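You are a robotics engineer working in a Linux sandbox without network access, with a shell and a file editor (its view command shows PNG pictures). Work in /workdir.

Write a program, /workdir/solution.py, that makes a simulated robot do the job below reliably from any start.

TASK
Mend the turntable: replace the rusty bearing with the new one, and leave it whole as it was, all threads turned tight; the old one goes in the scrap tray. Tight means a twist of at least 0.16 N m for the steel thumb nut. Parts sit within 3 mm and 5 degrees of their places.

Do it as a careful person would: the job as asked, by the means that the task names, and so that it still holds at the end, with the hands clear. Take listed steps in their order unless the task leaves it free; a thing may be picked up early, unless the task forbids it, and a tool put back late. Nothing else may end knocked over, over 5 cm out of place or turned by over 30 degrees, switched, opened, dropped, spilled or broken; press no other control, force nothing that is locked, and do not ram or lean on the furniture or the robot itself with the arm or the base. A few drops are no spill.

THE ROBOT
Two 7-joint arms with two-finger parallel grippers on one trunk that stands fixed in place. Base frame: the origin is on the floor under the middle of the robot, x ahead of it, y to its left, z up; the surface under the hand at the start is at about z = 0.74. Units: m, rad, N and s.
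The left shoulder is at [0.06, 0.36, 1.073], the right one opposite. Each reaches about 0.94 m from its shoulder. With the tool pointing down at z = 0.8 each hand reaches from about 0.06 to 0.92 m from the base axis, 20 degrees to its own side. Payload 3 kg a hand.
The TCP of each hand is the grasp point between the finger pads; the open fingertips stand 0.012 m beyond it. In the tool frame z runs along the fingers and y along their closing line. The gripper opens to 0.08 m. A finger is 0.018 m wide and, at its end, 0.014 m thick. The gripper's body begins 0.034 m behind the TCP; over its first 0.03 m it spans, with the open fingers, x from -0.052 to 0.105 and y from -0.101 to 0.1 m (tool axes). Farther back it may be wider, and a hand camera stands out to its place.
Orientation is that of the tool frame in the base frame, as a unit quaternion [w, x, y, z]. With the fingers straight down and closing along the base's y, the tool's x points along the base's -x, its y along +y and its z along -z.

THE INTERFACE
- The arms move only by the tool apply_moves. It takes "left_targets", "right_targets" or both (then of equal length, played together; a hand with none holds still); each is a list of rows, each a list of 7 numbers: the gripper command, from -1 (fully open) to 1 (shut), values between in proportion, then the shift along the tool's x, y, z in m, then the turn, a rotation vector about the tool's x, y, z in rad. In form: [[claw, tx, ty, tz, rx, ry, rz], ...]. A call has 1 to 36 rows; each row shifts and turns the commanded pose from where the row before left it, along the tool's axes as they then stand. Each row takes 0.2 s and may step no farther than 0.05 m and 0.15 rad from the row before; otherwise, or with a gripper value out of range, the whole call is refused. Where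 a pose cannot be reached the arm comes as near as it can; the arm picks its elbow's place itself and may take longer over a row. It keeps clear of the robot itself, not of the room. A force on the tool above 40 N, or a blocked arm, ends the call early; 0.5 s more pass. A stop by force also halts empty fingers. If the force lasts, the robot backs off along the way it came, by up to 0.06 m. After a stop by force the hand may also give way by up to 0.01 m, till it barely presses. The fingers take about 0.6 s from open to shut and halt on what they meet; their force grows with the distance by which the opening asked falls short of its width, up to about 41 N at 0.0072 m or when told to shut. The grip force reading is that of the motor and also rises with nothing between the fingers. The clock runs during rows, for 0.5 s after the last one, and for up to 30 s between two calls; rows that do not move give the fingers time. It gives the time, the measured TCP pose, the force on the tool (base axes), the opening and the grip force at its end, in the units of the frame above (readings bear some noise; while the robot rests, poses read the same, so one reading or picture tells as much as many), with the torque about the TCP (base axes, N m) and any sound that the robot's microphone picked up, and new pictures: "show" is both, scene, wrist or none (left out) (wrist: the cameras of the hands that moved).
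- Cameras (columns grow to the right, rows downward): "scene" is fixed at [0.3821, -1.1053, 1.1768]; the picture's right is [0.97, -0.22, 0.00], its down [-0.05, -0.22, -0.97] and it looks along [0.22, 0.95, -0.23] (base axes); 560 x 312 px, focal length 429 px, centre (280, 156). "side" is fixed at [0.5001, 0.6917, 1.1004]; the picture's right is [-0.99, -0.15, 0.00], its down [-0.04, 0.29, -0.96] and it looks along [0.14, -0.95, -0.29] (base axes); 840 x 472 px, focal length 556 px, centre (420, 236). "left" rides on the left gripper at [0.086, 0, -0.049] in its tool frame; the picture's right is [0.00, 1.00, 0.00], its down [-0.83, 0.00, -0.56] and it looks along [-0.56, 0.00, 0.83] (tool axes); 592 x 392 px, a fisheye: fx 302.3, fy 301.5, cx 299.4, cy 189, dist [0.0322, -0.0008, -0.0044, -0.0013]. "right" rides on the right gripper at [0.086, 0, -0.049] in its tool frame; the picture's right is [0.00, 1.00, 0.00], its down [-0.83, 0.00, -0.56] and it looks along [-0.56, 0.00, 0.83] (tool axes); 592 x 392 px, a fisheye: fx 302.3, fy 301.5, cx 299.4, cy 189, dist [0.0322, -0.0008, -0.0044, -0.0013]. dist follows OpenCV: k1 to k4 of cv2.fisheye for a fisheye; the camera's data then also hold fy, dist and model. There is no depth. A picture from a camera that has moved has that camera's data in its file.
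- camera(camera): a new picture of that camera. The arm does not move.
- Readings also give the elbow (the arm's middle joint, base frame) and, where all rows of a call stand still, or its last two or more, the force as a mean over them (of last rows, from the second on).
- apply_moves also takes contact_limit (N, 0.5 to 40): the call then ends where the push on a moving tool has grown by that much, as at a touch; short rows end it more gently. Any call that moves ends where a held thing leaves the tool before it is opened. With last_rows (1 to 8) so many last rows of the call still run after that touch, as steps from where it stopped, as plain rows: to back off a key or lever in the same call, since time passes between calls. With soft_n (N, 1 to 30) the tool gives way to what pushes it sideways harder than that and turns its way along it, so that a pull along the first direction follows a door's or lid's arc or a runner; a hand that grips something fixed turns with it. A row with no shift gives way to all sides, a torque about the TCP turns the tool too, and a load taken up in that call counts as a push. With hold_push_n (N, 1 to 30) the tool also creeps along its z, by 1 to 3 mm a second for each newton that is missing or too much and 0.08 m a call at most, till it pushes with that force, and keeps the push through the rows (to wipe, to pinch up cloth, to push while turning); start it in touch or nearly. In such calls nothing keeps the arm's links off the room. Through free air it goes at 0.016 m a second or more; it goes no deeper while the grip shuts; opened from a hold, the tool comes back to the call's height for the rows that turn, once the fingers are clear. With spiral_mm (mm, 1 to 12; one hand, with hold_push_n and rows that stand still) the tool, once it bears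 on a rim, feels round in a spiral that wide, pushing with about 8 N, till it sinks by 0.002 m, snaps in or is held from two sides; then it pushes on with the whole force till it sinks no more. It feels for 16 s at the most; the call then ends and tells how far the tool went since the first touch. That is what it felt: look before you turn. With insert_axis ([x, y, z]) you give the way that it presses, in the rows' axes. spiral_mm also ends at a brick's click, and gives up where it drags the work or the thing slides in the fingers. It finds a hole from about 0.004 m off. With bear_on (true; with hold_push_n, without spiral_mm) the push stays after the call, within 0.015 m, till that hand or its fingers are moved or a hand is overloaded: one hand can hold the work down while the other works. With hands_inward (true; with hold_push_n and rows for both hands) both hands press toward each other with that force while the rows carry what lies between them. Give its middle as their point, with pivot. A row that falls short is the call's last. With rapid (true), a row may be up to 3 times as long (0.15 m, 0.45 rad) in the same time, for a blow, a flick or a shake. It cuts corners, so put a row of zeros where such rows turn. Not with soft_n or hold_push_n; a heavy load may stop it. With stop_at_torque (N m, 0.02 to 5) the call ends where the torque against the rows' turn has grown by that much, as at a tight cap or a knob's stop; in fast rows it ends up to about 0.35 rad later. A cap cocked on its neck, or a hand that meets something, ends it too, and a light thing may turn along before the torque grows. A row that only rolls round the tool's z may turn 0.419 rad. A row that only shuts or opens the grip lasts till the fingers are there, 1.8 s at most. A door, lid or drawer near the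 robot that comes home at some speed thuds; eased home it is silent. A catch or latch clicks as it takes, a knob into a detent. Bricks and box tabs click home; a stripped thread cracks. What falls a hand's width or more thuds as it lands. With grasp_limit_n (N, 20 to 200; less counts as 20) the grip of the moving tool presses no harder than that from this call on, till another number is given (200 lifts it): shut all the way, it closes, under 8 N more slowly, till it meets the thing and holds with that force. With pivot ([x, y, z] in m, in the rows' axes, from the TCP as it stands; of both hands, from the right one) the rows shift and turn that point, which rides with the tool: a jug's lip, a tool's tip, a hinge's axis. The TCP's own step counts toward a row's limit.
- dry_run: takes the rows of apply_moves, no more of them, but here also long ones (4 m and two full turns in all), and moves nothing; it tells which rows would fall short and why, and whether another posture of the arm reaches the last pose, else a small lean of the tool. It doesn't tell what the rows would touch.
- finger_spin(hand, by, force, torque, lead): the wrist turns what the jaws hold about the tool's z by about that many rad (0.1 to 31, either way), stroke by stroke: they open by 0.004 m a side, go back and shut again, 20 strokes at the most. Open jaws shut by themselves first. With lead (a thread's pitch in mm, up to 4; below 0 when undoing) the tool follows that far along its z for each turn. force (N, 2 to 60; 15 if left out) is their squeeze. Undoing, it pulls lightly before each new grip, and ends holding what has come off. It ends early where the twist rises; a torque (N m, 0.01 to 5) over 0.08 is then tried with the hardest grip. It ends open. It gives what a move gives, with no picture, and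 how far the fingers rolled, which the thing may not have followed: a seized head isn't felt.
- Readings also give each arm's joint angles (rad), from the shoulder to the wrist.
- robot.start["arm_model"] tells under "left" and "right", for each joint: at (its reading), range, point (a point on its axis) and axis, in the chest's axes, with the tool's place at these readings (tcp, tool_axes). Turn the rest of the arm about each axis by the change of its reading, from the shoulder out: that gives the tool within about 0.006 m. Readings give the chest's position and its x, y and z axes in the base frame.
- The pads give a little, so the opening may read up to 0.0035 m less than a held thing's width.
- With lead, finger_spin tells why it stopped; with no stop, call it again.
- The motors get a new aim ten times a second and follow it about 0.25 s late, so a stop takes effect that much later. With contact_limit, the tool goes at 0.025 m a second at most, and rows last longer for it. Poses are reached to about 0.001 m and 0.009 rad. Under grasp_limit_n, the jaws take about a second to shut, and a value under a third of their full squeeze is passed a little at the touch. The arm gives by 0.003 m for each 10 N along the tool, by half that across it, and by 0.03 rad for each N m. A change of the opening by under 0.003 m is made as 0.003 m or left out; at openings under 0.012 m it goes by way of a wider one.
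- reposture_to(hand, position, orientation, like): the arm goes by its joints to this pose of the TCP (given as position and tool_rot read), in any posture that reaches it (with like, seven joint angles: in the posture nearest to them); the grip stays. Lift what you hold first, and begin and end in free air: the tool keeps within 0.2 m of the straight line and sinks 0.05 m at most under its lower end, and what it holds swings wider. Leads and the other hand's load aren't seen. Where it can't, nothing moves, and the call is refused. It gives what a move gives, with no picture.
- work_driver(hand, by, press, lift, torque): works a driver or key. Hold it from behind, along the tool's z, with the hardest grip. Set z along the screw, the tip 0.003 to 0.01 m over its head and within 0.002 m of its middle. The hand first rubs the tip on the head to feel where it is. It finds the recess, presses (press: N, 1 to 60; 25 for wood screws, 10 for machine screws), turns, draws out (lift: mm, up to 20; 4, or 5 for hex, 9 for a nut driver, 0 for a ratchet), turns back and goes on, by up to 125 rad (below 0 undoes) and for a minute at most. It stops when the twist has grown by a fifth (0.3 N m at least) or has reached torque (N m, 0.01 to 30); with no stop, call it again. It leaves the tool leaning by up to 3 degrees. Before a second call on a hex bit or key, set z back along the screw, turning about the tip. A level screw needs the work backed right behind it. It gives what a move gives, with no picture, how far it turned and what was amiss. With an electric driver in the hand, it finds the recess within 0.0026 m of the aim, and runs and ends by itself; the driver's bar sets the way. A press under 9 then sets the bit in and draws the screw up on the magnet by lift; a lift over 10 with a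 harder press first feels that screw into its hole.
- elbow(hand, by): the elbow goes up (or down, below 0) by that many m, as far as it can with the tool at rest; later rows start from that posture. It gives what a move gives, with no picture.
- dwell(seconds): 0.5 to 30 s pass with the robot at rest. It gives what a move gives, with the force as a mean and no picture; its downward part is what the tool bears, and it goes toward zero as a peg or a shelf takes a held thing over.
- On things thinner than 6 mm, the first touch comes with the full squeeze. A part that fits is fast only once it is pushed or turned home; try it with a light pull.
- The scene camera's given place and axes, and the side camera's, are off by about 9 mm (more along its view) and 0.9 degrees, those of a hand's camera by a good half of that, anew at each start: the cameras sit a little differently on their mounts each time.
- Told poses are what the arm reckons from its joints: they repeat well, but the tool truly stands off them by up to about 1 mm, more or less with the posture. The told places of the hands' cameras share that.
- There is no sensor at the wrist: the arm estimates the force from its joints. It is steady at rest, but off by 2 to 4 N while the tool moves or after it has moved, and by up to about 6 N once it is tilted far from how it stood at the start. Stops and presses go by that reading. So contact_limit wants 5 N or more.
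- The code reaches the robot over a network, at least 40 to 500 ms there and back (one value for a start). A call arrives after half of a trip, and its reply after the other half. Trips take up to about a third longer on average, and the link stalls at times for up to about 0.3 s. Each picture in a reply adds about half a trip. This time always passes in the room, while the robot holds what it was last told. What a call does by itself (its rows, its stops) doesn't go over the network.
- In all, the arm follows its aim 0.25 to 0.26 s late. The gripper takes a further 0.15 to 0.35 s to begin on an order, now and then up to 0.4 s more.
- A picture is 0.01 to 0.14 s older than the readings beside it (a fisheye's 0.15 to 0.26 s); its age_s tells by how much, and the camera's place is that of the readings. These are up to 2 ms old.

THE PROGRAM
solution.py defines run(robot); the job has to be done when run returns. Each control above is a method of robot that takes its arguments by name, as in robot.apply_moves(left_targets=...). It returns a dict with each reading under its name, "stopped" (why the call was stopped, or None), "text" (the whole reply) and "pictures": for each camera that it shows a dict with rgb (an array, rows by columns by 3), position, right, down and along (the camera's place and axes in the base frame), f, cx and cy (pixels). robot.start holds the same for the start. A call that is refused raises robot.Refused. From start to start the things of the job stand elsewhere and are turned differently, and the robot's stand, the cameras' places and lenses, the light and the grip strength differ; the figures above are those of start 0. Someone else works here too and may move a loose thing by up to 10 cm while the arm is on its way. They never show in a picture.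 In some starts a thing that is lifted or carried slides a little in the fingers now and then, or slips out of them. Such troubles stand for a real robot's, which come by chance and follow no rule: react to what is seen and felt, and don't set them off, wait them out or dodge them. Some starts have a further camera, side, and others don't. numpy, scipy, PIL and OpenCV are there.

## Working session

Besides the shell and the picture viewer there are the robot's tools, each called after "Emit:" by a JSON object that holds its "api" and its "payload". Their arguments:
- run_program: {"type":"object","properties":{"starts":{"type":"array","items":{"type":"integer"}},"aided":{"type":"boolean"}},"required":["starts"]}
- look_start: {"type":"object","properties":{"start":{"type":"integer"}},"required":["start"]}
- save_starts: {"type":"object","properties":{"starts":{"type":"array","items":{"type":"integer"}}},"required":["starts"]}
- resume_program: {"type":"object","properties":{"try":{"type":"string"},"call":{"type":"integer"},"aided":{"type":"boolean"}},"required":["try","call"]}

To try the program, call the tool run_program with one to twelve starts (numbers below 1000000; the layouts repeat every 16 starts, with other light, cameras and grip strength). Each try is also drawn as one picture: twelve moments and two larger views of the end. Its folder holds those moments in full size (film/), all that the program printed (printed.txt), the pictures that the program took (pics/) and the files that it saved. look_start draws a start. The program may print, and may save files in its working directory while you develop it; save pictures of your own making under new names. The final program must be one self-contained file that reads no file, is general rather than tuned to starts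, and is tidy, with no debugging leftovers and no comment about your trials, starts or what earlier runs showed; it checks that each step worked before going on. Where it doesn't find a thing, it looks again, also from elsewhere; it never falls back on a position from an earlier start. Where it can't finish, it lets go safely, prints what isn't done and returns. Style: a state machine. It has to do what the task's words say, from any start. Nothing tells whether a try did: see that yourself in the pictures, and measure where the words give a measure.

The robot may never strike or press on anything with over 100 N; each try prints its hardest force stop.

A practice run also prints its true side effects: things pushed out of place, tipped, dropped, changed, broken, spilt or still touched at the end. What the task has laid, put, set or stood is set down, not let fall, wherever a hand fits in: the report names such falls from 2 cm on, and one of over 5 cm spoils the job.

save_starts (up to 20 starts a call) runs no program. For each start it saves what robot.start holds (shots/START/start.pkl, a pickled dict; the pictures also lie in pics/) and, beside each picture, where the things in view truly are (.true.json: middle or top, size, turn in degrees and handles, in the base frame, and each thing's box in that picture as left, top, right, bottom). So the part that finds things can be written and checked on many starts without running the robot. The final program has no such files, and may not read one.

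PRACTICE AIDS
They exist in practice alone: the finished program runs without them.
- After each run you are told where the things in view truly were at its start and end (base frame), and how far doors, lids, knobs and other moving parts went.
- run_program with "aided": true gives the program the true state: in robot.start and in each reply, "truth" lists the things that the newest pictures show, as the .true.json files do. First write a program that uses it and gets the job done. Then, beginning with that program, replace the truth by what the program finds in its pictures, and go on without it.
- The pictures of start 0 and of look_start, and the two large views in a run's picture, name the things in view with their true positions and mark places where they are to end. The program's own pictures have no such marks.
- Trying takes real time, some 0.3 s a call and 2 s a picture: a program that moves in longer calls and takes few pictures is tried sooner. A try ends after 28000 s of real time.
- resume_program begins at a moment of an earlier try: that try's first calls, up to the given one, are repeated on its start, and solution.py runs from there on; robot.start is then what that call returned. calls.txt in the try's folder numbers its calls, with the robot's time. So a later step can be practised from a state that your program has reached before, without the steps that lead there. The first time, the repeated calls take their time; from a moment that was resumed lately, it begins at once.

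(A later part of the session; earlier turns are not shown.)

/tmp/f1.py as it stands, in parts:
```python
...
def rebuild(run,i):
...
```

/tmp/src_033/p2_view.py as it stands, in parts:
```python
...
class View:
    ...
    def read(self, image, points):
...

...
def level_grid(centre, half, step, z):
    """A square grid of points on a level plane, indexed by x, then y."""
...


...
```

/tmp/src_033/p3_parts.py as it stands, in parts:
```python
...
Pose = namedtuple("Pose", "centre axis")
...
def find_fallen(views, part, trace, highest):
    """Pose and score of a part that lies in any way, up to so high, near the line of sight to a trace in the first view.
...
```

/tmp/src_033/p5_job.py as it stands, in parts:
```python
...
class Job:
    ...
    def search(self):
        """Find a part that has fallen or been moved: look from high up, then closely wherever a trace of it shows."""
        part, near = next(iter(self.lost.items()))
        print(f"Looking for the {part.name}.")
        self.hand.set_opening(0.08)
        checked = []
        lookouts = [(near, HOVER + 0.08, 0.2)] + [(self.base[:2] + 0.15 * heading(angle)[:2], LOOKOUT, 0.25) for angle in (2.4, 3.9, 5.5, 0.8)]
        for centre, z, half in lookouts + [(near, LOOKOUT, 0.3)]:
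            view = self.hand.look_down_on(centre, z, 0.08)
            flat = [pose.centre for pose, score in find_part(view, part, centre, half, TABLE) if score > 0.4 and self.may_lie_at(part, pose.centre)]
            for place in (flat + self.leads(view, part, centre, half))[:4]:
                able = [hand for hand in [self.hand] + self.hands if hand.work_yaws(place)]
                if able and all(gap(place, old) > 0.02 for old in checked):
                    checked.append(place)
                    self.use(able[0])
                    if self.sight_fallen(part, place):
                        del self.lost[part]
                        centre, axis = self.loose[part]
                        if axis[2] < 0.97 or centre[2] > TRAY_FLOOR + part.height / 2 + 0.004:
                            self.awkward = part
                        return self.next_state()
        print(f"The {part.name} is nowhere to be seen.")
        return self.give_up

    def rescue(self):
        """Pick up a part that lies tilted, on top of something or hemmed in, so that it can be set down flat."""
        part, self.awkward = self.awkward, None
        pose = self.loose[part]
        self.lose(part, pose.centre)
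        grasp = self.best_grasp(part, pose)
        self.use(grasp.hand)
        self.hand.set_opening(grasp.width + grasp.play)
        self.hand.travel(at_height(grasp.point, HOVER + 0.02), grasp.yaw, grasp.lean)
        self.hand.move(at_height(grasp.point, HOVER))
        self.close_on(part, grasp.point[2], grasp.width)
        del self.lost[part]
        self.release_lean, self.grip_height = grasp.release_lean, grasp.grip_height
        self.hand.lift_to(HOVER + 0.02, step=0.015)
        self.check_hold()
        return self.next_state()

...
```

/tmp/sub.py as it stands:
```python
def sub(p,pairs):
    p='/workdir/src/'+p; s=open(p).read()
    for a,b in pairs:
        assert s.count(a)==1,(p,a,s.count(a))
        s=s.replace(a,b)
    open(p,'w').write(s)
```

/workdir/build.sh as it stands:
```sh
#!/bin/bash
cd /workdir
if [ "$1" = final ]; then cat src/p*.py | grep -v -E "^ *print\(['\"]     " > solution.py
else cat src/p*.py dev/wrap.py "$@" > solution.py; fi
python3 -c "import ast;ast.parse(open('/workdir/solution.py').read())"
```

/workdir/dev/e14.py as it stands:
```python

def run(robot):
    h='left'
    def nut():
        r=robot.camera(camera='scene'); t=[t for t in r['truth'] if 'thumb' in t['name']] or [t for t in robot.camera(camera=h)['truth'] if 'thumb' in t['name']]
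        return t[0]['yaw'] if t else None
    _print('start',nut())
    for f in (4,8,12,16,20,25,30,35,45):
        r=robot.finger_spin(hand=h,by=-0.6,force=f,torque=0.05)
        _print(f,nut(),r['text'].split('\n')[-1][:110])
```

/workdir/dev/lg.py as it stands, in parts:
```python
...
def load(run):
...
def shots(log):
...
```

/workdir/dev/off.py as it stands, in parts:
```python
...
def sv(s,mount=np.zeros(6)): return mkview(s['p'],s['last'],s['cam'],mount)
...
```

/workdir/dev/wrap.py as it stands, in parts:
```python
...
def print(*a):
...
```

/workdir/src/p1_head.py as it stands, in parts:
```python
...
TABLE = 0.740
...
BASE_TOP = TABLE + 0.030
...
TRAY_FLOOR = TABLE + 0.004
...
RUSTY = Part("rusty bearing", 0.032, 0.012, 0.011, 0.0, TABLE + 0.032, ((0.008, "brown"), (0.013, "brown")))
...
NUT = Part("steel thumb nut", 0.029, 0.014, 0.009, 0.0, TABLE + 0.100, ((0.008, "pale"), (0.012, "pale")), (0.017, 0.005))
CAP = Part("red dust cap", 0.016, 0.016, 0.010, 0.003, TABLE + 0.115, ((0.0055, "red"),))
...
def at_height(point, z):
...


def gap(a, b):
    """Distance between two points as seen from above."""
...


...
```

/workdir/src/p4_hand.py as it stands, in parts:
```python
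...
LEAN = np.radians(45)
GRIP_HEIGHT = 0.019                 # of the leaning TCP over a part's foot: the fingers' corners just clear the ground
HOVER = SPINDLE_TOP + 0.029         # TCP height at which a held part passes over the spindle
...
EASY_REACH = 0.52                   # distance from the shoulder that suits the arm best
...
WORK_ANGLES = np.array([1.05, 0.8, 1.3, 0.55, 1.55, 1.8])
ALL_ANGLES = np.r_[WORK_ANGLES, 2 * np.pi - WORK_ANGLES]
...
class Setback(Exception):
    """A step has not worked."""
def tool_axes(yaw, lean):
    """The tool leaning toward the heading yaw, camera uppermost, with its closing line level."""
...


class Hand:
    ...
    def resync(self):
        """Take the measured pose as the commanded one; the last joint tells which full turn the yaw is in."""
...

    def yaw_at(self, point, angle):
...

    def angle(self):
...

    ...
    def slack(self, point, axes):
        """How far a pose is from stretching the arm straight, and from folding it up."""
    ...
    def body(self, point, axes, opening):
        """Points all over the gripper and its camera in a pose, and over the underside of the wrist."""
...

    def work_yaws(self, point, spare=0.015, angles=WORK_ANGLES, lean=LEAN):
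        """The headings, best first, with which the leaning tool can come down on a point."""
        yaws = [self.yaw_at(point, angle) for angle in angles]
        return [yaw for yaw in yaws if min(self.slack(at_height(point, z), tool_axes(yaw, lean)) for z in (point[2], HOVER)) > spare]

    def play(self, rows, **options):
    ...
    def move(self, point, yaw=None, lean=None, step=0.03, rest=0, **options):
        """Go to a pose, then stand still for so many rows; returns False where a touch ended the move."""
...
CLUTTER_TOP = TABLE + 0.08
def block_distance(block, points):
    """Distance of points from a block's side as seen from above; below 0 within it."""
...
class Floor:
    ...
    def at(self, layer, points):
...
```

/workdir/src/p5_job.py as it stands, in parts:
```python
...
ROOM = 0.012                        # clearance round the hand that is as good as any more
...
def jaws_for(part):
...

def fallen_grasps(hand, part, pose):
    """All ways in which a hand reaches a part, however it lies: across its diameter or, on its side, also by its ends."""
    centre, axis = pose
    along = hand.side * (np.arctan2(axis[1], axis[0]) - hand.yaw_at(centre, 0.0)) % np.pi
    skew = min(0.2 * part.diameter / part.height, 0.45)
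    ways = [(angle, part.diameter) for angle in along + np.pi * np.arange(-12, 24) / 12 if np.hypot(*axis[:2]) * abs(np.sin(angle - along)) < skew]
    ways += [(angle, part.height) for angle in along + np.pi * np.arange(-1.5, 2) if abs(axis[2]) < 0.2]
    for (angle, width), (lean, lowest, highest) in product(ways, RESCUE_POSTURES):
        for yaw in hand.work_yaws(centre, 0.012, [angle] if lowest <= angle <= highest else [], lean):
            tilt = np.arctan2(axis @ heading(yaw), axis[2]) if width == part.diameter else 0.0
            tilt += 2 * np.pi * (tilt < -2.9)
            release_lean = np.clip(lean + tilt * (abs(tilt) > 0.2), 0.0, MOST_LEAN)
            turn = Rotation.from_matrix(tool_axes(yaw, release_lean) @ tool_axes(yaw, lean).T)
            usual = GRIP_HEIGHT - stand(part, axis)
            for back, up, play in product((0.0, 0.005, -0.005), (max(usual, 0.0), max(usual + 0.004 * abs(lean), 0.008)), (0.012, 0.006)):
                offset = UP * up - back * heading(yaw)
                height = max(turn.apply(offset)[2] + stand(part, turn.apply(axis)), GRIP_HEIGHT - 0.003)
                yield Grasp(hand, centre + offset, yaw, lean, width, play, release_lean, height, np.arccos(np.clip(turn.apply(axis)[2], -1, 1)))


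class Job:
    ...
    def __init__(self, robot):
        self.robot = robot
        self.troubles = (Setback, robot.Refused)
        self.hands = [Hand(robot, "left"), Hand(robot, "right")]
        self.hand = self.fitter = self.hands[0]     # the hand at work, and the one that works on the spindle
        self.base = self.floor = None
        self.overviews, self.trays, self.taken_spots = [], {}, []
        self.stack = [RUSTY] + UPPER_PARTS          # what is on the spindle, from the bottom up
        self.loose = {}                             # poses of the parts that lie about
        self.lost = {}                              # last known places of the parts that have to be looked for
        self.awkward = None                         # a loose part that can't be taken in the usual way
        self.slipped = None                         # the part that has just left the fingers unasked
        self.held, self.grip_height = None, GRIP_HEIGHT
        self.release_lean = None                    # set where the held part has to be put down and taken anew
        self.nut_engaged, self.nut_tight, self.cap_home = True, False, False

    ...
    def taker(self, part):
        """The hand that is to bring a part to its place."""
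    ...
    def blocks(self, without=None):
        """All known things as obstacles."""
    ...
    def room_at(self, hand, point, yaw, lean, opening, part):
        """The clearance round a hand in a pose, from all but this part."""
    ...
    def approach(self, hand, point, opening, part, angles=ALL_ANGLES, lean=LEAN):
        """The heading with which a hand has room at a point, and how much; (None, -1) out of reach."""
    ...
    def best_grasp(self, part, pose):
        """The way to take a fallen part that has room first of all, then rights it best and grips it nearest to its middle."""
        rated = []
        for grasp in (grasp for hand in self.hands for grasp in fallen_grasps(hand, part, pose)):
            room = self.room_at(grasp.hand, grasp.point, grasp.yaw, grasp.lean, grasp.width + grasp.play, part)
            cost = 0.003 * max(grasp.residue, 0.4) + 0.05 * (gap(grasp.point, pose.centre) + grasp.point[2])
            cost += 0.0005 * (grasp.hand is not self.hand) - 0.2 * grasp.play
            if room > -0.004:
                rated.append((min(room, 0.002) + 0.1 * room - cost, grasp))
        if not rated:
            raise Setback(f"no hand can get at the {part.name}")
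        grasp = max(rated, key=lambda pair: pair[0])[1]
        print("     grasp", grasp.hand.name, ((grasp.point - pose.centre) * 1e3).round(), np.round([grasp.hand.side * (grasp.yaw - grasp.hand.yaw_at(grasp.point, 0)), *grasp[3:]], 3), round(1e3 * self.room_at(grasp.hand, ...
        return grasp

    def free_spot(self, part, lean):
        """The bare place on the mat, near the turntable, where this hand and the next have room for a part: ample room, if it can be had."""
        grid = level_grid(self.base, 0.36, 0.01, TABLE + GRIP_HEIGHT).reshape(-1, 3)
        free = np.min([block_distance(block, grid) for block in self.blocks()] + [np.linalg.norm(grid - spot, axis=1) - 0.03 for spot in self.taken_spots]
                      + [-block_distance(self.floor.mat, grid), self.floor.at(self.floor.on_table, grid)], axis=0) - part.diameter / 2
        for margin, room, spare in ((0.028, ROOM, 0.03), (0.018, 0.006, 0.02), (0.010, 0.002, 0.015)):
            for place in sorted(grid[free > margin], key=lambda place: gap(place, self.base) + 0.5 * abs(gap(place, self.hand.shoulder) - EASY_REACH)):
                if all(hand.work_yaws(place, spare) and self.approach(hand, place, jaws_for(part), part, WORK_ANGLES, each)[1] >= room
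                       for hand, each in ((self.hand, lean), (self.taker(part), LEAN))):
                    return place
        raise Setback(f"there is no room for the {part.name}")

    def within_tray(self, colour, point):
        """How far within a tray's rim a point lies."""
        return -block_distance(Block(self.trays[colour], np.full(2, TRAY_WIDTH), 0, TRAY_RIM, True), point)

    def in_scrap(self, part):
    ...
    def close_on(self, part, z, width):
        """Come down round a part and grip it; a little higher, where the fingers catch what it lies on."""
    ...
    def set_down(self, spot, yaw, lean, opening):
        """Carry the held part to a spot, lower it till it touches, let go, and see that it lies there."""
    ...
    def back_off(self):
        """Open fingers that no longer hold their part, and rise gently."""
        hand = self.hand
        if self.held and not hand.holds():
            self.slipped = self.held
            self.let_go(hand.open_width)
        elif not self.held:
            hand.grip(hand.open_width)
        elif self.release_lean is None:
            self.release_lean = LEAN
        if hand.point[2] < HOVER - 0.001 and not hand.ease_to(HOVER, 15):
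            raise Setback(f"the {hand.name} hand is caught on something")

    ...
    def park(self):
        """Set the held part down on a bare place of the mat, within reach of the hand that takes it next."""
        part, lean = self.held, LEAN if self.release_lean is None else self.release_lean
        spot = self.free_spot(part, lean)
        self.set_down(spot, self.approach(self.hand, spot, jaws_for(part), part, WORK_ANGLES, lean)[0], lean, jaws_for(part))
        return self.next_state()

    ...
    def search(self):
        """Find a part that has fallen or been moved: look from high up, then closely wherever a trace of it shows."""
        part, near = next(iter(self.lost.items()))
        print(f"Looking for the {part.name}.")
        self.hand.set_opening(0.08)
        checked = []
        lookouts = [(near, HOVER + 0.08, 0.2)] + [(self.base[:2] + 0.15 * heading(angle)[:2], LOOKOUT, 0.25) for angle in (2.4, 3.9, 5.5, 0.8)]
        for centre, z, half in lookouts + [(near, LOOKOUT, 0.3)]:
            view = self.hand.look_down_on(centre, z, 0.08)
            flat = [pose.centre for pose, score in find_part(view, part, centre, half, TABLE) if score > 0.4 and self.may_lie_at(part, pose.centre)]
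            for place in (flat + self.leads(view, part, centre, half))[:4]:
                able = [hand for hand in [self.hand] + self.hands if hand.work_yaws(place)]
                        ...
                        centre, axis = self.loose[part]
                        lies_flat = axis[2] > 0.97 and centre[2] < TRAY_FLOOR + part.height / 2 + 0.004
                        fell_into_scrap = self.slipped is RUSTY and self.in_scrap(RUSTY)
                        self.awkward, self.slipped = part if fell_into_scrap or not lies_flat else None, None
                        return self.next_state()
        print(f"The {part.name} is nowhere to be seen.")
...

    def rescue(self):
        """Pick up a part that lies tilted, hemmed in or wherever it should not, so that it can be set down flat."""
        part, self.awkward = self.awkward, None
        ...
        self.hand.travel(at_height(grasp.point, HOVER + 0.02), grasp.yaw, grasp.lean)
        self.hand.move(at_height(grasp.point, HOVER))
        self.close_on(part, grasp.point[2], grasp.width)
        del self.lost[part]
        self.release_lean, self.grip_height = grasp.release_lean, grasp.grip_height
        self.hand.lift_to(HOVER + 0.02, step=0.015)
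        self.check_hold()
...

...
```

```bash
cd /workdir && python3 - <<'E'
exec(open('/tmp/sub.py').read())
sub('p5_job.py',[
("""        self.slipped = None                         # the part that has just left the fingers unasked
""",""),
("""            self.slipped = self.held
""",""),
("""                        lies_flat = axis[2] > 0.97 and centre[2] < TRAY_FLOOR + part.height / 2 + 0.004
                        fell_into_scrap = self.slipped is RUSTY and self.in_scrap(RUSTY)
                        self.awkward, self.slipped = part if fell_into_scrap or not lies_flat else None, None
""","""                        if axis[2] < 0.97 or centre[2] > TRAY_FLOOR + part.height / 2 + 0.004:
                            self.awkward = part
"""),
('''"""Pick up a part that lies tilted, hemmed in or wherever it should not, so that it can be set down flat."""''',
'''"""Pick up a part that lies tilted, on top of something or hemmed in, so that it can be set down flat."""'''),
])
E
cat > /tmp/tl.py <<'E'
import sys; sys.path.insert(0,'/workdir/dev')
from lg import *
log=load(sys.argv[1]); name=sys.argv[2]; a=int(sys.argv[3]) if len(sys.argv)>3 else 0; b=int(sys.argv[4]) if len(sys.argv)>4 else 9999
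last=None
for i,(n,k,r,tag) in enumerate(log):
    for t in r.get('truth') or []:
        if name in t['name']:
            cur=np.r_[t['centre'],t.get('tilt',0)/3000]
            if (last is None or np.abs(cur-last).max()>0.0015) and a<=i<=b:
                h=[x for x in ('left','right') if x+'_targets' in k]
                print(i,tag[:50],t['centre'],t.get('tilt'),h and np.round(r[h[0]+'_position'],3), r.get('job',{}).get('held'))
            last=cur
E
python3 /tmp/tl.py 034_start141 "dust cap" 0 600; python3 /tmp/tl.py 034_start158 "thumb nut" 170 350
```

```text
0  [0.767, -0.048, 0.863] 0 [] None
33 take_off/ease_to/feel_to/lift_to/move/play/play [0.767, -0.048, 0.88] 1 [ 0.767 -0.048  0.892] red dust cap
34 park/set_down/travel/move/play/play [0.667, -0.048, 0.88] 1 [ 0.666 -0.047  0.892] red dust cap
35 park/set_down/move/play/play [0.667, -0.047, 0.768] 0 [ 0.667 -0.047  0.78 ] red dust cap
36 park/set_down/lift_to/move/play/play [0.668, -0.048, 0.748] 0 [ 0.667 -0.047  0.76 ] red dust cap
96 park/set_down/travel/move/play/play [0.723, -0.085, 0.748] 88 [ 0.669 -0.007  0.892] steel thumb nut
591 rescue/lift_to/move/play/play [0.723, -0.085, 0.9] 89 [ 0.716 -0.087  0.912] red dust cap
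592 park/set_down/travel/move/play/play [0.718, -0.087, 0.909] 66 [ 0.716 -0.087  0.922] red dust cap
593 park/set_down/travel/move/play/play [0.716, -0.086, 0.91] 66 [ 0.717 -0.087  0.923] red dust cap
594 park/set_down/travel/move/play/play [0.664, -0.056, 0.903] 11 [ 0.656 -0.049  0.912] red dust cap
595 park/set_down/move/play/play [0.663, -0.054, 0.769] 11 [ 0.656 -0.047  0.777] red dust cap
596 park/set_down/lift_to/move/play/play [0.663, -0.055, 0.749] 11 [ 0.656 -0.047  0.758] red dust cap
597 park/set_down/let_go/grip/play/play [0.663, -0.054, 0.748] 0 [ 0.656 -0.047  0.758] None
343 rescue/lift_to/move/play/play [0.667, -0.076, 0.9] 0 [ 0.666 -0.076  0.913] steel thumb nut
345 park/set_down/move/play/play [0.668, -0.077, 0.766] 0 [ 0.667 -0.077  0.779] steel thumb nut
346 park/set_down/lift_to/move/play/play [0.668, -0.078, 0.747] 0 [ 0.667 -0.077  0.76 ] steel thumb nut
```

```bash
cd /workdir && cat dev/show.py; python3 dev/show.py 034_start158 328 336 | cut -c1-260; python3 dev/show.py 034_start143 129 137 "brass sleeve" | cut -c1-260; python3 dev/show.py 034_start141 450 457 | cut -c1-260
```

```text
import sys; sys.path.insert(0,'/workdir/dev')
from lg import *
from scipy.spatial.transform import Rotation
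np.set_printoptions(precision=1,suppress=True,linewidth=220)
log=load(sys.argv[1]); a,b=int(sys.argv[2]),int(sys.argv[3]); names=sys.argv[4:]
for i in range(a,min(b+1,len(log))):
    n,k,r,tag=log[i]
    h='left' if ('left_targets' in k or k.get('hand')=='left' or k.get('camera')=='left') else 'right'
    if n=='camera':
        tr=[(t['name'],t.get('centre'),t.get('tilt')) for t in r.get('truth') or [] if any(x in t['name'] for x in names)]
        print(i,tag[-40:],'PIC',tr); continue
    rows=k.get(h+'_targets',[])
    o={x:y for x,y in k.items() if 'targets' not in x}
    w,x,y,z=r[h+'_tool_rot']; R=Rotation.from_quat([x,y,z,w]).as_matrix()
    print(i,'%.0f'%r['clock'],tag[-40:],h[0],len(rows),o if o else '',np.array(r[h+'_position'])*1e3,'lean%.1f'%np.degrees(np.arccos(-R[2,2])),'F',np.array(r[h+'_contact_force']),'op%.1f g%.0f'%(r[h+'_opening']*1e3,r[h+'_grasp_force']),(r['stopped'] or '')[:90])
328 fetch PIC []
329 663 fetch/move/play/play r 6  [664.3 -75.6 794.4] lean44.8 F [ 2.3 -0.2 -2.2] op46.4 g0 
330 fetch PIC []
331 665 fetch/move/play/play r 1  [665.9 -75.4 780.9] lean44.9 F [ 1.4  1.2 -2.1] op46.4 g0 
332 666 n/ease_to/feel_to/lift_to/move/play/play r 5 {'contact_limit': 8} [665.6 -75.  769.8] lean44.8 F [2.  0.1 0.6] op46.4 g0 stopped in row 5 (right hand): the force on the tool changed by as much as was asked; the 
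333 667 /close_on/ease_to/lift_to/move/play/play r 1  [665.  -75.5 772.4] lean44.8 F [ 1.1 -0.7 -0.4] op46.4 g0 
334 668 n/ease_to/feel_to/lift_to/move/play/play r 3 {'contact_limit': 8} [665.  -75.  769.2] lean44.8 F [1.7 0.3 0.1] op46.4 g0 stopped in row 3 (right hand): the force on the tool changed by as much as was asked; the 
335 669 regroup/back_off/grip/play/play r 1  [665.  -75.  769.4] lean44.8 F [1.8 0.3 0.1] op46.4 g0 
336 675 f/ease_to/feel_to/lift_to/move/play/play r 25 {'contact_limit': 15} [665.1 -75.3 892.4] lean44.8 F [ 1.5  0.  -4.2] op46.4 g0 
129 232 n/ease_to/feel_to/lift_to/move/play/play l 16 {'contact_limit': 8} [736.7  55.7 817.8] lean44.9 F [ 0.  -0.5  0.4] op40.4 g0 
130 233 take_off/close_on/shut_on/grip/play/play l 1 {'grasp_limit_n': 200} [736.6  55.7 817.8] lean44.8 F [-0.1 -0.1  0. ] op19.8 g36 
131 236 f/ease_to/feel_to/lift_to/move/play/play l 15 {'contact_limit': 15} [736.1  56.  863.9] lean44.8 F [ 0.2 -2.5 -1. ] op7.4 g36 stopped in row 12 (left hand): the force on the tool changed by as much as was asked; the 
132 237 take_off/ease_to/lift_to/move/play/play l 1  [736.1  56.  863.9] lean44.8 F [-4.6  0.4  3.3] op7.4 g36 
133 239 f/ease_to/feel_to/lift_to/move/play/play l 6 {'contact_limit': 15} [736.3  56.7 864.3] lean44.9 F [-3.8  0.7 -5.1] op7.4 g36 stopped in row 4 (left hand): the force on the tool changed by as much as was asked; the c
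134 240 take_off/let_go/grip/play/play l 1  [736.5  56.6 864.7] lean44.9 F [-0.1 -1.9  0.6] op40.4 g0 
135 241 regroup/back_off/grip/play/play l 1  [736.3  56.7 864.2] lean44.9 F [ 0.  -1.9  0.6] op40.4 g0 
136 243 f/ease_to/feel_to/lift_to/move/play/play l 6 {'contact_limit': 15} [736.3  55.9 892.5] lean44.9 F [ 0.1 -1.4 -1.5] op40.4 g0 
137 244 k/tops_stack/hover/travel/move/play/play l 3  [736.1  55.6 896.4] lean44.9 F [-0.1 -2.1 -1.8] op40.4 g0 
450 767 rescue/travel/move/play/play r 7  [722.  -82.8 921.7] lean0.3 F [0.7 0.5 0.9] op27.9 g0 
451 769 rescue/travel/move/play/play r 5  [721.9 -83.6 922.2] lean0.2 F [ 0.3 -0.5  1.9] op27.9 g0 
452 770 rescue/travel/move/play/play r 4  [717.2 -85.8 911.4] lean22.8 F [ 1.2 -0.5  1. ] op27.9 g0 
453 771 rescue/move/play/play r 1  [717.1 -84.5 892.7] lean22.8 F [ 1.5  0.8 -0.3] op27.9 g0 
454 777 n/ease_to/feel_to/lift_to/move/play/play r 27 {'contact_limit': 8} [717.3 -84.7 779.6] lean22.7 F [-0.5 -1.   2.5] op27.9 g0 stopped in row 25 (right hand): the force on the tool changed by as much as was asked; the
455 778 /close_on/ease_to/lift_to/move/play/play r 1  [717.2 -84.3 782.5] lean22.7 F [-0.1  0.1  0.9] op27.9 g0 
456 778 n/ease_to/feel_to/lift_to/move/play/play r 5 {'contact_limit': 8} [717.1 -84.6 779.8] lean22.7 F [-0.4 -1.3  1.8] op27.9 g0 stopped in row 3 (right hand): the force on the tool changed by as much as was asked; the 
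457 779 regroup/back_off/grip/play/play r 1  [717.2 -84.5 779.8] lean22.7 F [-0.6 -1.2  1.9] op27.9 g0 
```

```bash
cd /workdir && cat > /tmp/g4.py <<'E'
import sys; sys.argv=sys.argv[:1]
exec(open('/tmp/f1.py').read())
job,log=rebuild('034_start158',331); r=log[332][2]; hand=job.hands[1]
hand.reply=r; hand.resync(); print(hand.point,hand.yaw,hand.lean,hand.angle())
B=hand.body(hand.point,hand.axes,0.047)
for b in job.blocks(NUT):
    d=np.maximum(block_distance(b,B),B[:,2]-b.top); k=d.argmin(); print(np.round(b.pose,3),b.radius,round(d[k]*1e3,1),B[k].round(3))
d=np.maximum(job.floor.at(job.floor.off_clutter,B),B[:,2]-CLUTTER_TOP); print(d.min(),B[d.argmin()])
T={}
for i in range(333):
    for t in log[i][2].get('truth') or []: T[t['name']]=t
for n,t in T.items(): print(n,t.get('centre',t.get('top')),t.get('size'))
print(r['right_elbow'],r['right_joint angles'],r['right_ft_torque'],log[331][2]['right_ft_torque'],log[334][2]['right_ft_torque'])
E
python3 /tmp/g4.py; python3 dev/lg.py 034_start158 1 2 328 330
```

```text
[ 0.67 -0.07  0.77] -0.11224650532911618 0.7810628600638346 0.5517710042927695
[ 0.79 -0.02  1.83] 0 59.5 [ 0.69 -0.04  0.77]
[ 0.79 -0.02  1.83] 0.009 76.0 [ 0.71 -0.06  0.87]
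[ 0.79 -0.02  1.83] 0.016 80.7 [ 0.7  -0.06  0.86]
[ 0.79 -0.02  1.83] 0.024 72.7 [ 0.7  -0.06  0.86]
[ 0.79 -0.02  1.83] 0.011 74.0 [ 0.71 -0.06  0.87]
[ 0.79 -0.02  1.83] 0.029 56.0 [ 0.71 -0.06  0.87]
[ 0.79 -0.02  1.83] 0.014 71.0 [ 0.71 -0.06  0.87]
[ 0.71 -0.19  1.31] 0 16.5 [ 0.68 -0.11  0.77]
[0.77 0.14 1.13] 0 98.4 [0.67 0.03 0.81]
[ 0.71 -0.04  0.75] 0.008 14.8 [ 0.69 -0.04  0.77]
[ 0.7  -0.19  0.75] 0.016 50.5 [ 0.64 -0.17  0.81]
0.07249999791383743 [ 0.42 -0.13  0.89]
turntable base [0.788, -0.017, 0.802] [0.12, 0.09, 0.124]
new bearing [0.788, -0.017, 0.778] [0.032, 0.032, 0.012]
black index disc [0.788, -0.017, 0.791] [0.048, 0.048, 0.014]
brass sleeve [0.788, -0.017, 0.807] [0.022, 0.022, 0.018]
white platter [0.787, -0.017, 0.822] [0.058, 0.058, 0.012]
blue collar [0.788, -0.017, 0.833] [0.028, 0.028, 0.011]
steel thumb nut [0.666, -0.075, 0.747] [0.029, 0.029, 0.014]
red dust cap [0.671, -0.032, 0.748] [0.016, 0.016, 0.016]
rusty bearing [0.705, -0.188, 0.75] [0.032, 0.032, 0.012]
turn scrap [0.706, -0.187, 0.744] [0.089, 0.089]
spares tray [0.769, 0.139, 0.748] [0.095, 0.095, 0.016]
cube care case [0.68, 0.35, 0.752] [0.19, 0.27, 0.024]
folded teal t-shirt [0.655, -0.415, 0.771] [0.189, 0.229, 0.021]
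scrap tray [0.706, -0.187, 0.748] [0.095, 0.095, 0.016]
red oil dropper [0.603, 0.5, 0.771] [0.025, 0.025, 0.063]
blue dropper cap [0.552, 0.5, 0.751] [0.016, 0.016, 0.022]
yellow tension key [0.655, 0.5, 0.763] [0.018, 0.018, 0.046]
orange cloth [0.911, 0.286, 0.755] None
trophy [0.815, -0.34, 0.766] [0.032, 0.032, 0.052]
medal [0.885, -0.34, 0.749] [0.042, 0.042, 0.018]
gift box [0.865, -0.45, 0.76] [0.11, 0.13, 0.04]
leaflet [1.094, 0.315, 0.873] [0.42, 0.193, 0.265]
blue oil dropper [0.821, 0.5, 0.771] [0.025, 0.025, 0.063]
red dropper cap [0.77, 0.5, 0.751] [0.016, 0.016, 0.022]
[0.2998, -0.2171, 1.2408] [0.586, 0.777, -0.168, 1.808, -1.883, 0.319, -0.73] [0.12, -0.15, 0.06] [0.02, -0.36, 0.03] [0.13, -0.19, 0.02]
```

View /workdir/v/a.png

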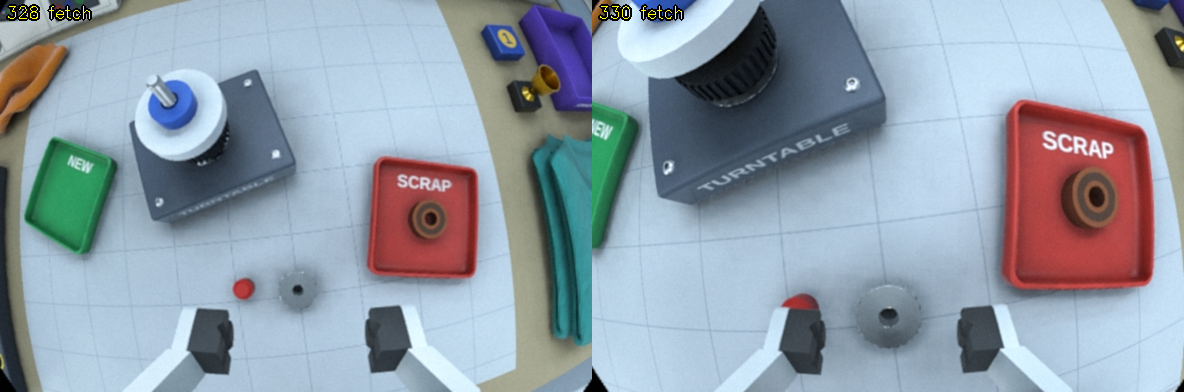

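```bash
cd /workdir && cp -r src /tmp/src_034 && python3 - <<'E'
exec(open('/tmp/sub.py').read())
sub('p5_job.py',[
("""        self.overviews, self.trays, self.taken_spots = [], {}, []
""","""        self.overviews, self.trays = [], {}
        self.taken_spots, self.failed_grasps = [], []
"""),
("""            cost += 0.0005 * (grasp.hand is not self.hand) - 0.2 * grasp.play
""","""            cost += 0.0005 * (grasp.hand is not self.hand) - 0.2 * grasp.play + 0.0015 * sum(alike(grasp, old) for old in self.failed_grasps)
"""),
("""def fallen_grasps(hand, part, pose):""",
'''def alike(one, other):
    """Whether two grasps are much the same."""
    return one.hand is other.hand and one.lean == other.lean and abs(one.yaw - other.yaw) < 0.15 and gap(one.point, other.point) < 0.012


def fallen_grasps(hand, part, pose):'''),
("""        self.hand.move(at_height(grasp.point, HOVER))
        self.close_on(part, grasp.point[2], grasp.width)
        del self.lost[part]
""","""        self.hand.move(at_height(grasp.point, HOVER))
        self.failed_grasps.append(grasp)
        self.close_on(part, grasp.point[2], grasp.width)
        del self.lost[part], self.failed_grasps[-1]
"""),
('''    def free_spot(self, part, lean):
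        """The bare place on the mat, near the turntable, where this hand and the next have room for a part: ample room, if it can be had."""
''','''    def free_spot(self, part, leans):
        """A bare place on the mat near the turntable, and a heading, where this hand has room at these leans and the next hand too; or None."""
'''),
("""                if all(hand.work_yaws(place, spare) and self.approach(hand, place, jaws_for(part), part, WORK_ANGLES, each)[1] >= room
                       for hand, each in ((self.hand, lean), (self.taker(part), LEAN))):
                    return place
        raise Setback(f"there is no room for the {part.name}")
""","""                yaws, takes = ([yaw for yaw in hand.work_yaws(place, spare) if all(self.has_room(hand, place, yaw, lean, part, room) for lean in each)]
                               for hand, each in ((self.hand, leans), (self.taker(part), [LEAN])))
                if yaws and takes:
                    return place, yaws[0]
        return None
"""),
])
E
grep -n "def room_at" -A 22 src/p5_job.py | head -40
```

```text
126:    def room_at(self, hand, point, yaw, lean, opening, part):
127-        """The clearance round a hand in a pose, from all but this part."""
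128-        return min(ROOM, self.floor.clearance(hand.body(point, tool_axes(yaw, lean), opening), self.blocks(part), point))
129-
130-    def room_round(self, part, point):
131-        """The clearance round a point, from all but this part."""
132-        return self.floor.clearance(point[None], self.blocks(part), point)
133-
134-    def approach(self, hand, point, opening, part, angles=ALL_ANGLES, lean=LEAN):
135-        """The heading with which a hand has room at a point, and how much; (None, -1) out of reach."""
136-        best = (None, -1)
137-        for yaw in hand.work_yaws(point, 0.015, angles, lean):
138-            room = self.room_at(hand, point, yaw, lean, opening, part)
139-            if room == ROOM:
140-                return yaw, room
141-            if room > best[1] + 0.0015:
142-                best = (yaw, room)
143-        return best
144-
145-    def best_grasp(self, part, pose):
146-        """The way to take a fallen part that has room first of all, then rights it best and grips it nearest to its middle."""
147-        rated = []
148-        for grasp in (grasp for hand in self.hands for grasp in fallen_grasps(hand, part, pose)):
```

```bash
cd /workdir && python3 - <<'E'
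exec(open('/tmp/sub.py').read())
s=open('/workdir/src/p5_job.py').read()
a=s.index("    def free_spot("); b=s.index("    def within_tray(")
s=s[:a]+'''    def free_spot(self, part, leans):
        """A bare place on the mat near the turntable, and the heading with which the hand has room there at these leans.

        The hand that takes the part next needs room too. Where ample room can't be had, less will do, and the first lean alone.
        """
        grid = level_grid(self.base, 0.36, 0.01, TABLE + GRIP_HEIGHT).reshape(-1, 3)
        free = np.min([block_distance(block, grid) for block in self.blocks()] + [np.linalg.norm(grid - spot, axis=1) - 0.03 for spot in self.taken_spots]
                      + [-block_distance(self.floor.mat, grid), self.floor.at(self.floor.on_table, grid)], axis=0) - part.diameter / 2
        for margin, least, spare, leans in ((0.028, ROOM, 0.03, leans), (0.018, 0.006, 0.02, leans), (0.010, 0.002, 0.015, leans[:1])):
            for place in sorted(grid[free > margin], key=lambda place: gap(place, self.base) + 0.5 * abs(gap(place, self.hand.shoulder) - EASY_REACH)):
                if self.hand.work_yaws(place, spare) and self.taker(part).work_yaws(place, spare):
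                    yaw, room = self.approach(self.hand, place, jaws_for(part), part, WORK_ANGLES, leans)
                    if room >= least and self.approach(self.taker(part), place, jaws_for(part), part, WORK_ANGLES)[1] >= least:
                        return place, yaw
        raise Setback(f"there is no room for the {part.name}")

'''+s[b:]
open('/workdir/src/p5_job.py','w').write(s)
sub('p5_job.py',[
('''angles=ALL_ANGLES, lean=LEAN):
        """The heading with which a hand has room at a point, and how much; (None, -1) out of reach."""
        best = (None, -1)
        for yaw in hand.work_yaws(point, 0.015, angles, lean):
            room = self.room_at(hand, point, yaw, lean, opening, part)
''','''angles=ALL_ANGLES, leans=(LEAN,)):
        """The heading with which a hand has room at a point at each of these leans, and how much; (None, -1) out of reach."""
        best = (None, -1)
        for yaw in hand.work_yaws(point, 0.015, angles, leans):
            room = min(self.room_at(hand, point, yaw, lean, opening, part) for lean in leans)
'''),
("hand.work_yaws(centre, 0.012, [angle] if lowest <= angle <= highest else [], lean)","hand.work_yaws(centre, 0.012, [angle] if lowest <= angle <= highest else [], [lean])"),
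('''        """Set the held part down on a bare place of the mat, within reach of the hand that takes it next."""
        part, lean = self.held, LEAN if self.release_lean is None else self.release_lean
        spot = self.free_spot(part, lean)
        self.set_down(spot, self.approach(self.hand, spot, jaws_for(part), part, WORK_ANGLES, lean)[0], lean, jaws_for(part))
''','''        """Set the held part down on a bare place of the mat; if it may topple, where the upright hand can right it."""
        leans = [LEAN] if self.release_lean is None else [self.release_lean, 0.0]
        self.set_down(*self.free_spot(self.held, leans), leans[0], jaws_for(self.held))
'''),
])
sub('p4_hand.py',[
('''angles=WORK_ANGLES, lean=LEAN):
        """The headings, best first, with which the leaning tool can come down on a point."""
        yaws = [self.yaw_at(point, angle) for angle in angles]
        return [yaw for yaw in yaws if min(self.slack(at_height(point, z), tool_axes(yaw, lean)) for z in (point[2], HOVER)) > spare]
''','''angles=WORK_ANGLES, leans=(LEAN,)):
        """The headings, best first, with which the tool can come down on a point at each of these leans."""
        return [yaw for yaw in (self.yaw_at(point, angle) for angle in angles)
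                if min(self.slack(at_height(point, z), tool_axes(yaw, lean)) for lean in leans for z in (point[2], HOVER)) > spare]
''')])
E
grep -n "work_yaws\|free_spot\|approach(" src/*.py | cut -c1-190; cat dev/off.py | head -20
cat > /tmp/g5.py <<'E'
import sys,time; sys.argv=sys.argv[:1]
exec(open('/tmp/f1.py').read())
job,log=rebuild('034_start141',449)
pose=Pose(*log[449][2]['job']['loose'].get('red dust cap',log[448][2]['job']['loose'].get('red dust cap',(None,None))))
if pose.centre is None:
    S=[s for s in shots(log) if 441<s['i']<450 and 'sight_fallen' in s['tag']]; V=[sv(s,log[s['i']][2]['job']['mount'][s['cam']]) for s in S][::-1]
    pose,sc=find_fallen(V,CAP,np.array([0.722,-0.084,0.755]),BASE_TOP); pose=Pose(at_height(pose.centre,0.748),pose.axis)
print(pose)
for k in range(5):
    g=job.best_grasp(CAP,pose); job.failed_grasps.append(g)
# spots for rescued parts
for f in sorted(glob.glob('/workdir/runs/03[34]*/log.pkl')):
    run=f.split('/')[-2]; log=load(run)
    for i in range(1,len(log)-1):
        if log[i][3].startswith('rescue') and log[i+1][3].startswith('park'):
            job,_=rebuild(run,i+1); job.hand=job.hands[0 if 'left_targets' in log[i][1] else 1]; part=job.held
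            o=[]
            for leans in ([0.95],[0.95,0.0]):
                t=time.time()
                try: p,y=job.free_spot(part,leans); o+=[p[:2].round(2),round(job.hand.side*(y-job.hand.yaw_at(p,0)),2),round(1e3*job.room_at(job.hand,p,y,0.0,jaws_for(part),part)),'%.1fs'%(time.time()-t)]
                except Setback as e: o.append(str(e))
            print(run,i,part.name,*o)
E
python3 /tmp/g5.py
```

```text
src/p4_hand.py:88:    def work_yaws(self, point, spare=0.015, angles=WORK_ANGLES, leans=(LEAN,)):
src/p5_job.py:44:        for yaw in hand.work_yaws(centre, 0.012, [angle] if lowest <= angle <= highest else [], [lean]):
src/p5_job.py:93:                return self.scrap if self.hand.work_yaws(at_height(self.trays["red"], TRAY_FLOOR + GRIP_HEIGHT)) else self.park
src/p5_job.py:134:    def approach(self, hand, point, opening, part, angles=ALL_ANGLES, leans=(LEAN,)):
src/p5_job.py:137:        for yaw in hand.work_yaws(point, 0.015, angles, leans):
src/p5_job.py:160:    def free_spot(self, part, leans):
src/p5_job.py:170:                if self.hand.work_yaws(place, spare) and self.taker(part).work_yaws(place, spare):
src/p5_job.py:171:                    yaw, room = self.approach(self.hand, place, jaws_for(part), part, WORK_ANGLES, leans)
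src/p5_job.py:172:                    if room >= least and self.approach(self.taker(part), place, jaws_for(part), part, WORK_ANGLES)[1] >= least:
src/p5_job.py:248:            yaws = hand.work_yaws(at_height(self.base, RUSTY.seat + GRIP_HEIGHT))
src/p5_job.py:525:        self.set_down(*self.free_spot(self.held, leans), leans[0], jaws_for(self.held))
src/p5_job.py:532:        yaw, _ = self.approach(hand, aim, opening, RUSTY)
src/p5_job.py:545:        ways = [(hand, *self.approach(hand, point, opening, part)) for hand in [self.taker(part)] + self.hands]
src/p5_job.py:624:                able = [hand for hand in [self.hand] + self.hands if hand.work_yaws(place)]
src/p5_job.py:674:            if not self.fitter.work_yaws(at_height(self.base, RUSTY.seat + GRIP_HEIGHT)):
import sys; sys.path.insert(0,'/workdir/dev')
from lg import *
import json,os,time
exec(''.join(open(f).read() for f in sorted(glob.glob('/workdir/src/p*.py'))))
np.set_printoptions(precision=2,suppress=True,linewidth=200)
def mkview(p,last,cam,mount=np.zeros(6)):
    w,x,y,z=last[cam+'_tool_rot']
    return View(pic(p) if 'png' in p else p,np.array(last[cam+'_position']),Rotation.from_quat([x,y,z,w]).as_matrix(),last[cam+'_opening'],mount)
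def sv(s,mount=np.zeros(6)): return mkview(s['p'],s['last'],s['cam'],mount)
def things(s):
    th={}
    for f in glob.glob(f'/workdir/shots/{s}/pics/*.true.json'):
        for t in json.load(open(f))['things']: th[t['name']]=t
    return th
def draw(v,pts=(),k=2,cols=((255,0,0),(0,255,0),(255,255,0),(0,255,255))):
    im=np.clip(v.rgb*200*(0.6+0.4*v.visible[...,None]),0,255).astype(np.uint8); im=cv2.resize(im,None,fx=k,fy=k,interpolation=cv2.INTER_CUBIC)
    for i,P in enumerate(pts):
        px=P if P.shape[-1]==2 else v.project(P)
        for q in px.reshape(-1,2): cv2.circle(im,tuple(np.round((q+0.5)*k-0.5).astype(int)),1,cols[i%len(cols)],-1)
    return im
Pose(centre=array([ 0.72, -0.08,  0.75]), axis=array([-0.95, -0.32,  0.02]))
     grasp right [-5. -2. 12.] [ 3.21 -0.4   0.02  0.01  0.95  0.02  0.2 ] -0.8
     grasp left [-5. -2. 12.] [ 4.06 -0.4   0.02  0.01  0.95  0.02  0.2 ] -0.8
     grasp right [-5. -2. 12.] [ 3.21 -0.4   0.02  0.01  0.95  0.02  0.2 ] -0.8
     grasp left [-5. -2. 12.] [ 4.06 -0.4   0.02  0.01  0.95  0.02  0.2 ] -0.8
     grasp right [-5. -2. 12.] [ 3.21 -0.4   0.02  0.01  0.95  0.02  0.2 ] -0.8
033_start124 105 steel thumb nut [0.6  0.07] 0.55 12 0.0s [0.6  0.07] 0.55 12 0.0s
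033_start124 124 steel thumb nut [0.6  0.07] 0.55 12 0.0s [0.6  0.07] 0.55 12 0.0s
033_start125 121 blue collar [0.71 0.04] 1.3 -23 0.2s [0.65 0.05] 1.55 12 1.1s
033_start126 142 steel thumb nut [ 0.66 -0.08] 0.55 12 0.0s [ 0.66 -0.08] 0.55 12 0.1s
033_start126 163 steel thumb nut [ 0.66 -0.08] 0.55 12 0.0s [ 0.66 -0.08] 0.55 12 0.1s
033_start127 53 red dust cap [0.66 0.1 ] 0.55 3 0.0s [0.62 0.07] 1.3 12 0.5s
033_start127 72 red dust cap [0.66 0.1 ] 0.55 3 0.0s [0.62 0.07] 1.3 12 0.5s
033_start127 91 red dust cap [0.66 0.1 ] 0.55 3 0.1s [0.62 0.07] 1.3 12 0.6s
033_start127 242 new bearing [0.5  0.23] 0.8 -4 1.7s [0.49 0.19] 0.55 12 9.6s
033_start128 62 red dust cap [0.63 0.05] 0.55 5 0.1s [0.62 0.06] 0.55 12 0.5s
033_start128 81 red dust cap [0.63 0.05] 0.55 5 0.1s [0.62 0.06] 0.55 12 0.5s
033_start128 100 red dust cap [0.63 0.05] 0.55 5 0.1s [0.62 0.06] 0.55 12 0.5s
033_start128 119 red dust cap [0.63 0.05] 0.55 5 0.1s [0.62 0.06] 0.55 12 0.5s
033_start132 243 white platter [0.59 0.06] 1.05 12 0.0s [0.59 0.06] 1.05 12 0.0s
033_start133 294 steel thumb nut [ 0.51 -0.04] 1.05 9 0.0s [ 0.5  -0.05] 1.05 12 0.1s
033_start134 105 steel thumb nut [0.52 0.09] 0.8 12 0.0s [0.52 0.09] 0.8 12 0.0s
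033_start134 124 steel thumb nut [0.52 0.09] 0.8 12 0.0s [0.52 0.09] 0.8 12 0.0s
033_start134 278 brass sleeve [0.48 0.04] 1.05 12 0.1s [0.48 0.04] 1.05 12 0.1s
033_start134 356 brass sleeve [0.48 0.04] 1.05 12 0.1s [0.48 0.04] 1.05 12 0.2s
033_start135 120 blue collar [0.5  0.05] 1.3 -10 0.1s [0.5  0.05] 1.8 12 0.1s
034_start140 224 black index disc [ 0.54 -0.04] 1.05 12 0.0s [ 0.54 -0.04] 1.05 12 0.0s
034_start141 114 steel thumb nut [0.65 0.  ] 1.05 -4 0.1s [0.65 0.  ] 1.55 12 0.2s
034_start141 135 steel thumb nut [0.65 0.  ] 1.05 -4 0.1s [0.65 0.  ] 1.55 12 0.2s
034_start141 154 steel thumb nut [0.65 0.  ] 1.05 -4 0.1s [0.65 0.  ] 1.55 12 0.2s
034_start141 591 red dust cap [ 0.66 -0.05] 1.3 11 0.1s [ 0.65 -0.05] 1.3 12 0.3s
034_start143 176 black index disc [0.58 0.19] 0.55 12 0.1s [0.58 0.19] 0.55 12 0.1s
034_start143 229 rusty bearing [ 0.58 -0.  ] 1.05 12 0.1s [ 0.58 -0.  ] 1.05 12 0.1s
034_start146 190 rusty bearing [ 0.6  -0.04] 0.8 12 0.0s [ 0.6  -0.04] 0.8 12 0.1s
034_start147 198 rusty bearing [0.5  0.26] 0.55 12 0.7s [0.5  0.26] 0.55 12 1.2s
034_start148 49 red dust cap [0.68 0.09] 0.55 -6 0.0s [0.67 0.09] 0.8 12 0.1s
034_start148 70 red dust cap [0.68 0.09] 0.55 -6 0.0s [0.67 0.09] 0.8 12 0.1s
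034_start148 89 red dust cap [0.68 0.09] 0.55 -6 0.0s [0.67 0.09] 0.8 12 0.1s
034_start148 108 red dust cap [0.68 0.09] 0.55 -6 0.0s [0.67 0.09] 0.8 12 0.1s
034_start148 127 red dust cap [0.68 0.09] 0.55 -6 0.0s [0.67 0.09] 0.8 12 0.1s
034_start148 181 red dust cap [0.67 0.03] 1.05 10 0.0s [0.67 0.01] 0.8 12 0.1s
034_start148 202 red dust cap [0.67 0.03] 1.05 10 0.0s [0.67 0.01] 0.8 12 0.1s
034_start148 441 steel thumb nut [0.67 0.09] 0.8 -19 0.1s [ 0.66 -0.03] 0.55 12 0.1s
034_start149 50 red dust cap [ 0.55 -0.07] 0.8 -6 0.0s [ 0.54 -0.07] 0.55 12 0.3s
034_start157 50 red dust cap [ 0.66 -0.05] 1.3 11 0.1s [ 0.65 -0.05] 1.3 12 0.3s
034_start157 206 rusty bearing [ 0.52 -0.14] 1.05 12 0.2s [ 0.52 -0.14] 1.05 12 0.4s
034_start158 146 steel thumb nut [ 0.67 -0.08] 0.55 12 0.0s [ 0.67 -0.08] 0.55 12 0.1s
034_start158 165 steel thumb nut [ 0.67 -0.08] 0.55 12 0.0s [ 0.67 -0.08] 0.55 12 0.1s
034_start158 343 steel thumb nut [ 0.67 -0.08] 0.55 12 0.0s [ 0.67 -0.08] 0.55 12 0.0s
```

```bash
cd /workdir && python3 - <<'E'
exec(open('/tmp/sub.py').read())
sub('p5_job.py',[
("""    skew = min(0.2 * part.diameter / part.height, 0.45)
""","""    skew, on_side = min(0.2 * part.diameter / part.height, 0.45), abs(axis[2]) < 0.2
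    backs = (0.0, 0.005, -0.005, 0.008, -0.008) if on_side else (0.0, 0.005, -0.005)
"""),
("np.arange(-1.5, 2) if abs(axis[2]) < 0.2]","np.arange(-1.5, 2) if on_side]"),
("product((0.0, 0.005, -0.005), (max(usual","product(backs, (max(usual"),
])
E
python3 /tmp/g5.py 2>&1 | head -7; sed -n 28,56p src/p5_job.py
```

```text
Pose(centre=array([ 0.72, -0.08,  0.75]), axis=array([-0.95, -0.32,  0.02]))
     grasp right [-8. -3. 12.] [ 3.21 -0.4   0.02  0.01  0.95  0.02  0.2 ] 0.4
     grasp left [-8. -3. 12.] [ 4.06 -0.4   0.02  0.01  0.95  0.02  0.2 ] 0.4
     grasp right [-8. -3. 12.] [ 3.21 -0.4   0.02  0.01  0.95  0.02  0.2 ] 0.4
     grasp left [-8. -3. 11.] [0.92 0.79 0.02 0.01 0.   0.03 0.76] -0.0
     grasp left [-8. -3. 12.] [ 4.06 -0.4   0.02  0.01  0.95  0.02  0.2 ] 0.4
033_start124 105 steel thumb nut [0.6  0.07] 0.55 12 0.0s [0.6  0.07] 0.55 12 0.0s
    return part.seat + (NUT_FREE_RISE if part is NUT else 0.0)


def alike(one, other):
    """Whether two grasps are much the same."""
    return one.hand is other.hand and one.lean == other.lean and abs(one.yaw - other.yaw) < 0.15 and gap(one.point, other.point) < 0.012


def fallen_grasps(hand, part, pose):
    """All ways in which a hand reaches a part, however it lies: across its diameter or, on its side, also by its ends."""
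    centre, axis = pose
    along = hand.side * (np.arctan2(axis[1], axis[0]) - hand.yaw_at(centre, 0.0)) % np.pi
    skew, on_side = min(0.2 * part.diameter / part.height, 0.45), abs(axis[2]) < 0.2
    backs = (0.0, 0.005, -0.005, 0.008, -0.008) if on_side else (0.0, 0.005, -0.005)
    ways = [(angle, part.diameter) for angle in along + np.pi * np.arange(-12, 24) / 12 if np.hypot(*axis[:2]) * abs(np.sin(angle - along)) < skew]
    ways += [(angle, part.height) for angle in along + np.pi * np.arange(-1.5, 2) if on_side]
    for (angle, width), (lean, lowest, highest) in product(ways, RESCUE_POSTURES):
        for yaw in hand.work_yaws(centre, 0.012, [angle] if lowest <= angle <= highest else [], [lean]):
            tilt = np.arctan2(axis @ heading(yaw), axis[2]) if width == part.diameter else 0.0
            tilt += 2 * np.pi * (tilt < -2.9)
            release_lean = np.clip(lean + tilt * (abs(tilt) > 0.2), 0.0, MOST_LEAN)
            turn = Rotation.from_matrix(tool_axes(yaw, release_lean) @ tool_axes(yaw, lean).T)
            usual = GRIP_HEIGHT - stand(part, axis)
            for back, up, play in product(backs, (max(usual, 0.0), max(usual + 0.004 * abs(lean), 0.008)), (0.012, 0.006)):
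                offset = UP * up - back * heading(yaw)
                height = max(turn.apply(offset)[2] + stand(part, turn.apply(axis)), GRIP_HEIGHT - 0.003)
                yield Grasp(hand, centre + offset, yaw, lean, width, play, release_lean, height, np.arccos(np.clip(turn.apply(axis)[2], -1, 1)))
```

```bash
cd /workdir && sed -e "s/^SEED=3.*/SEED=21; MAXDROPS=2; MAXCALLS=800; CHANCE={'steel thumb nut':0.15,'red dust cap':0.3,'brass sleeve':0.15,'else':0.03}/" dev/e12.py > dev/e14.py && tail -1 dev/e14.py && ./build.sh dev/e14.py
```

```text
SEED=21; MAXDROPS=2; MAXCALLS=800; CHANCE={'steel thumb nut':0.15,'red dust cap':0.3,'brass sleeve':0.15,'else':0.03}
```

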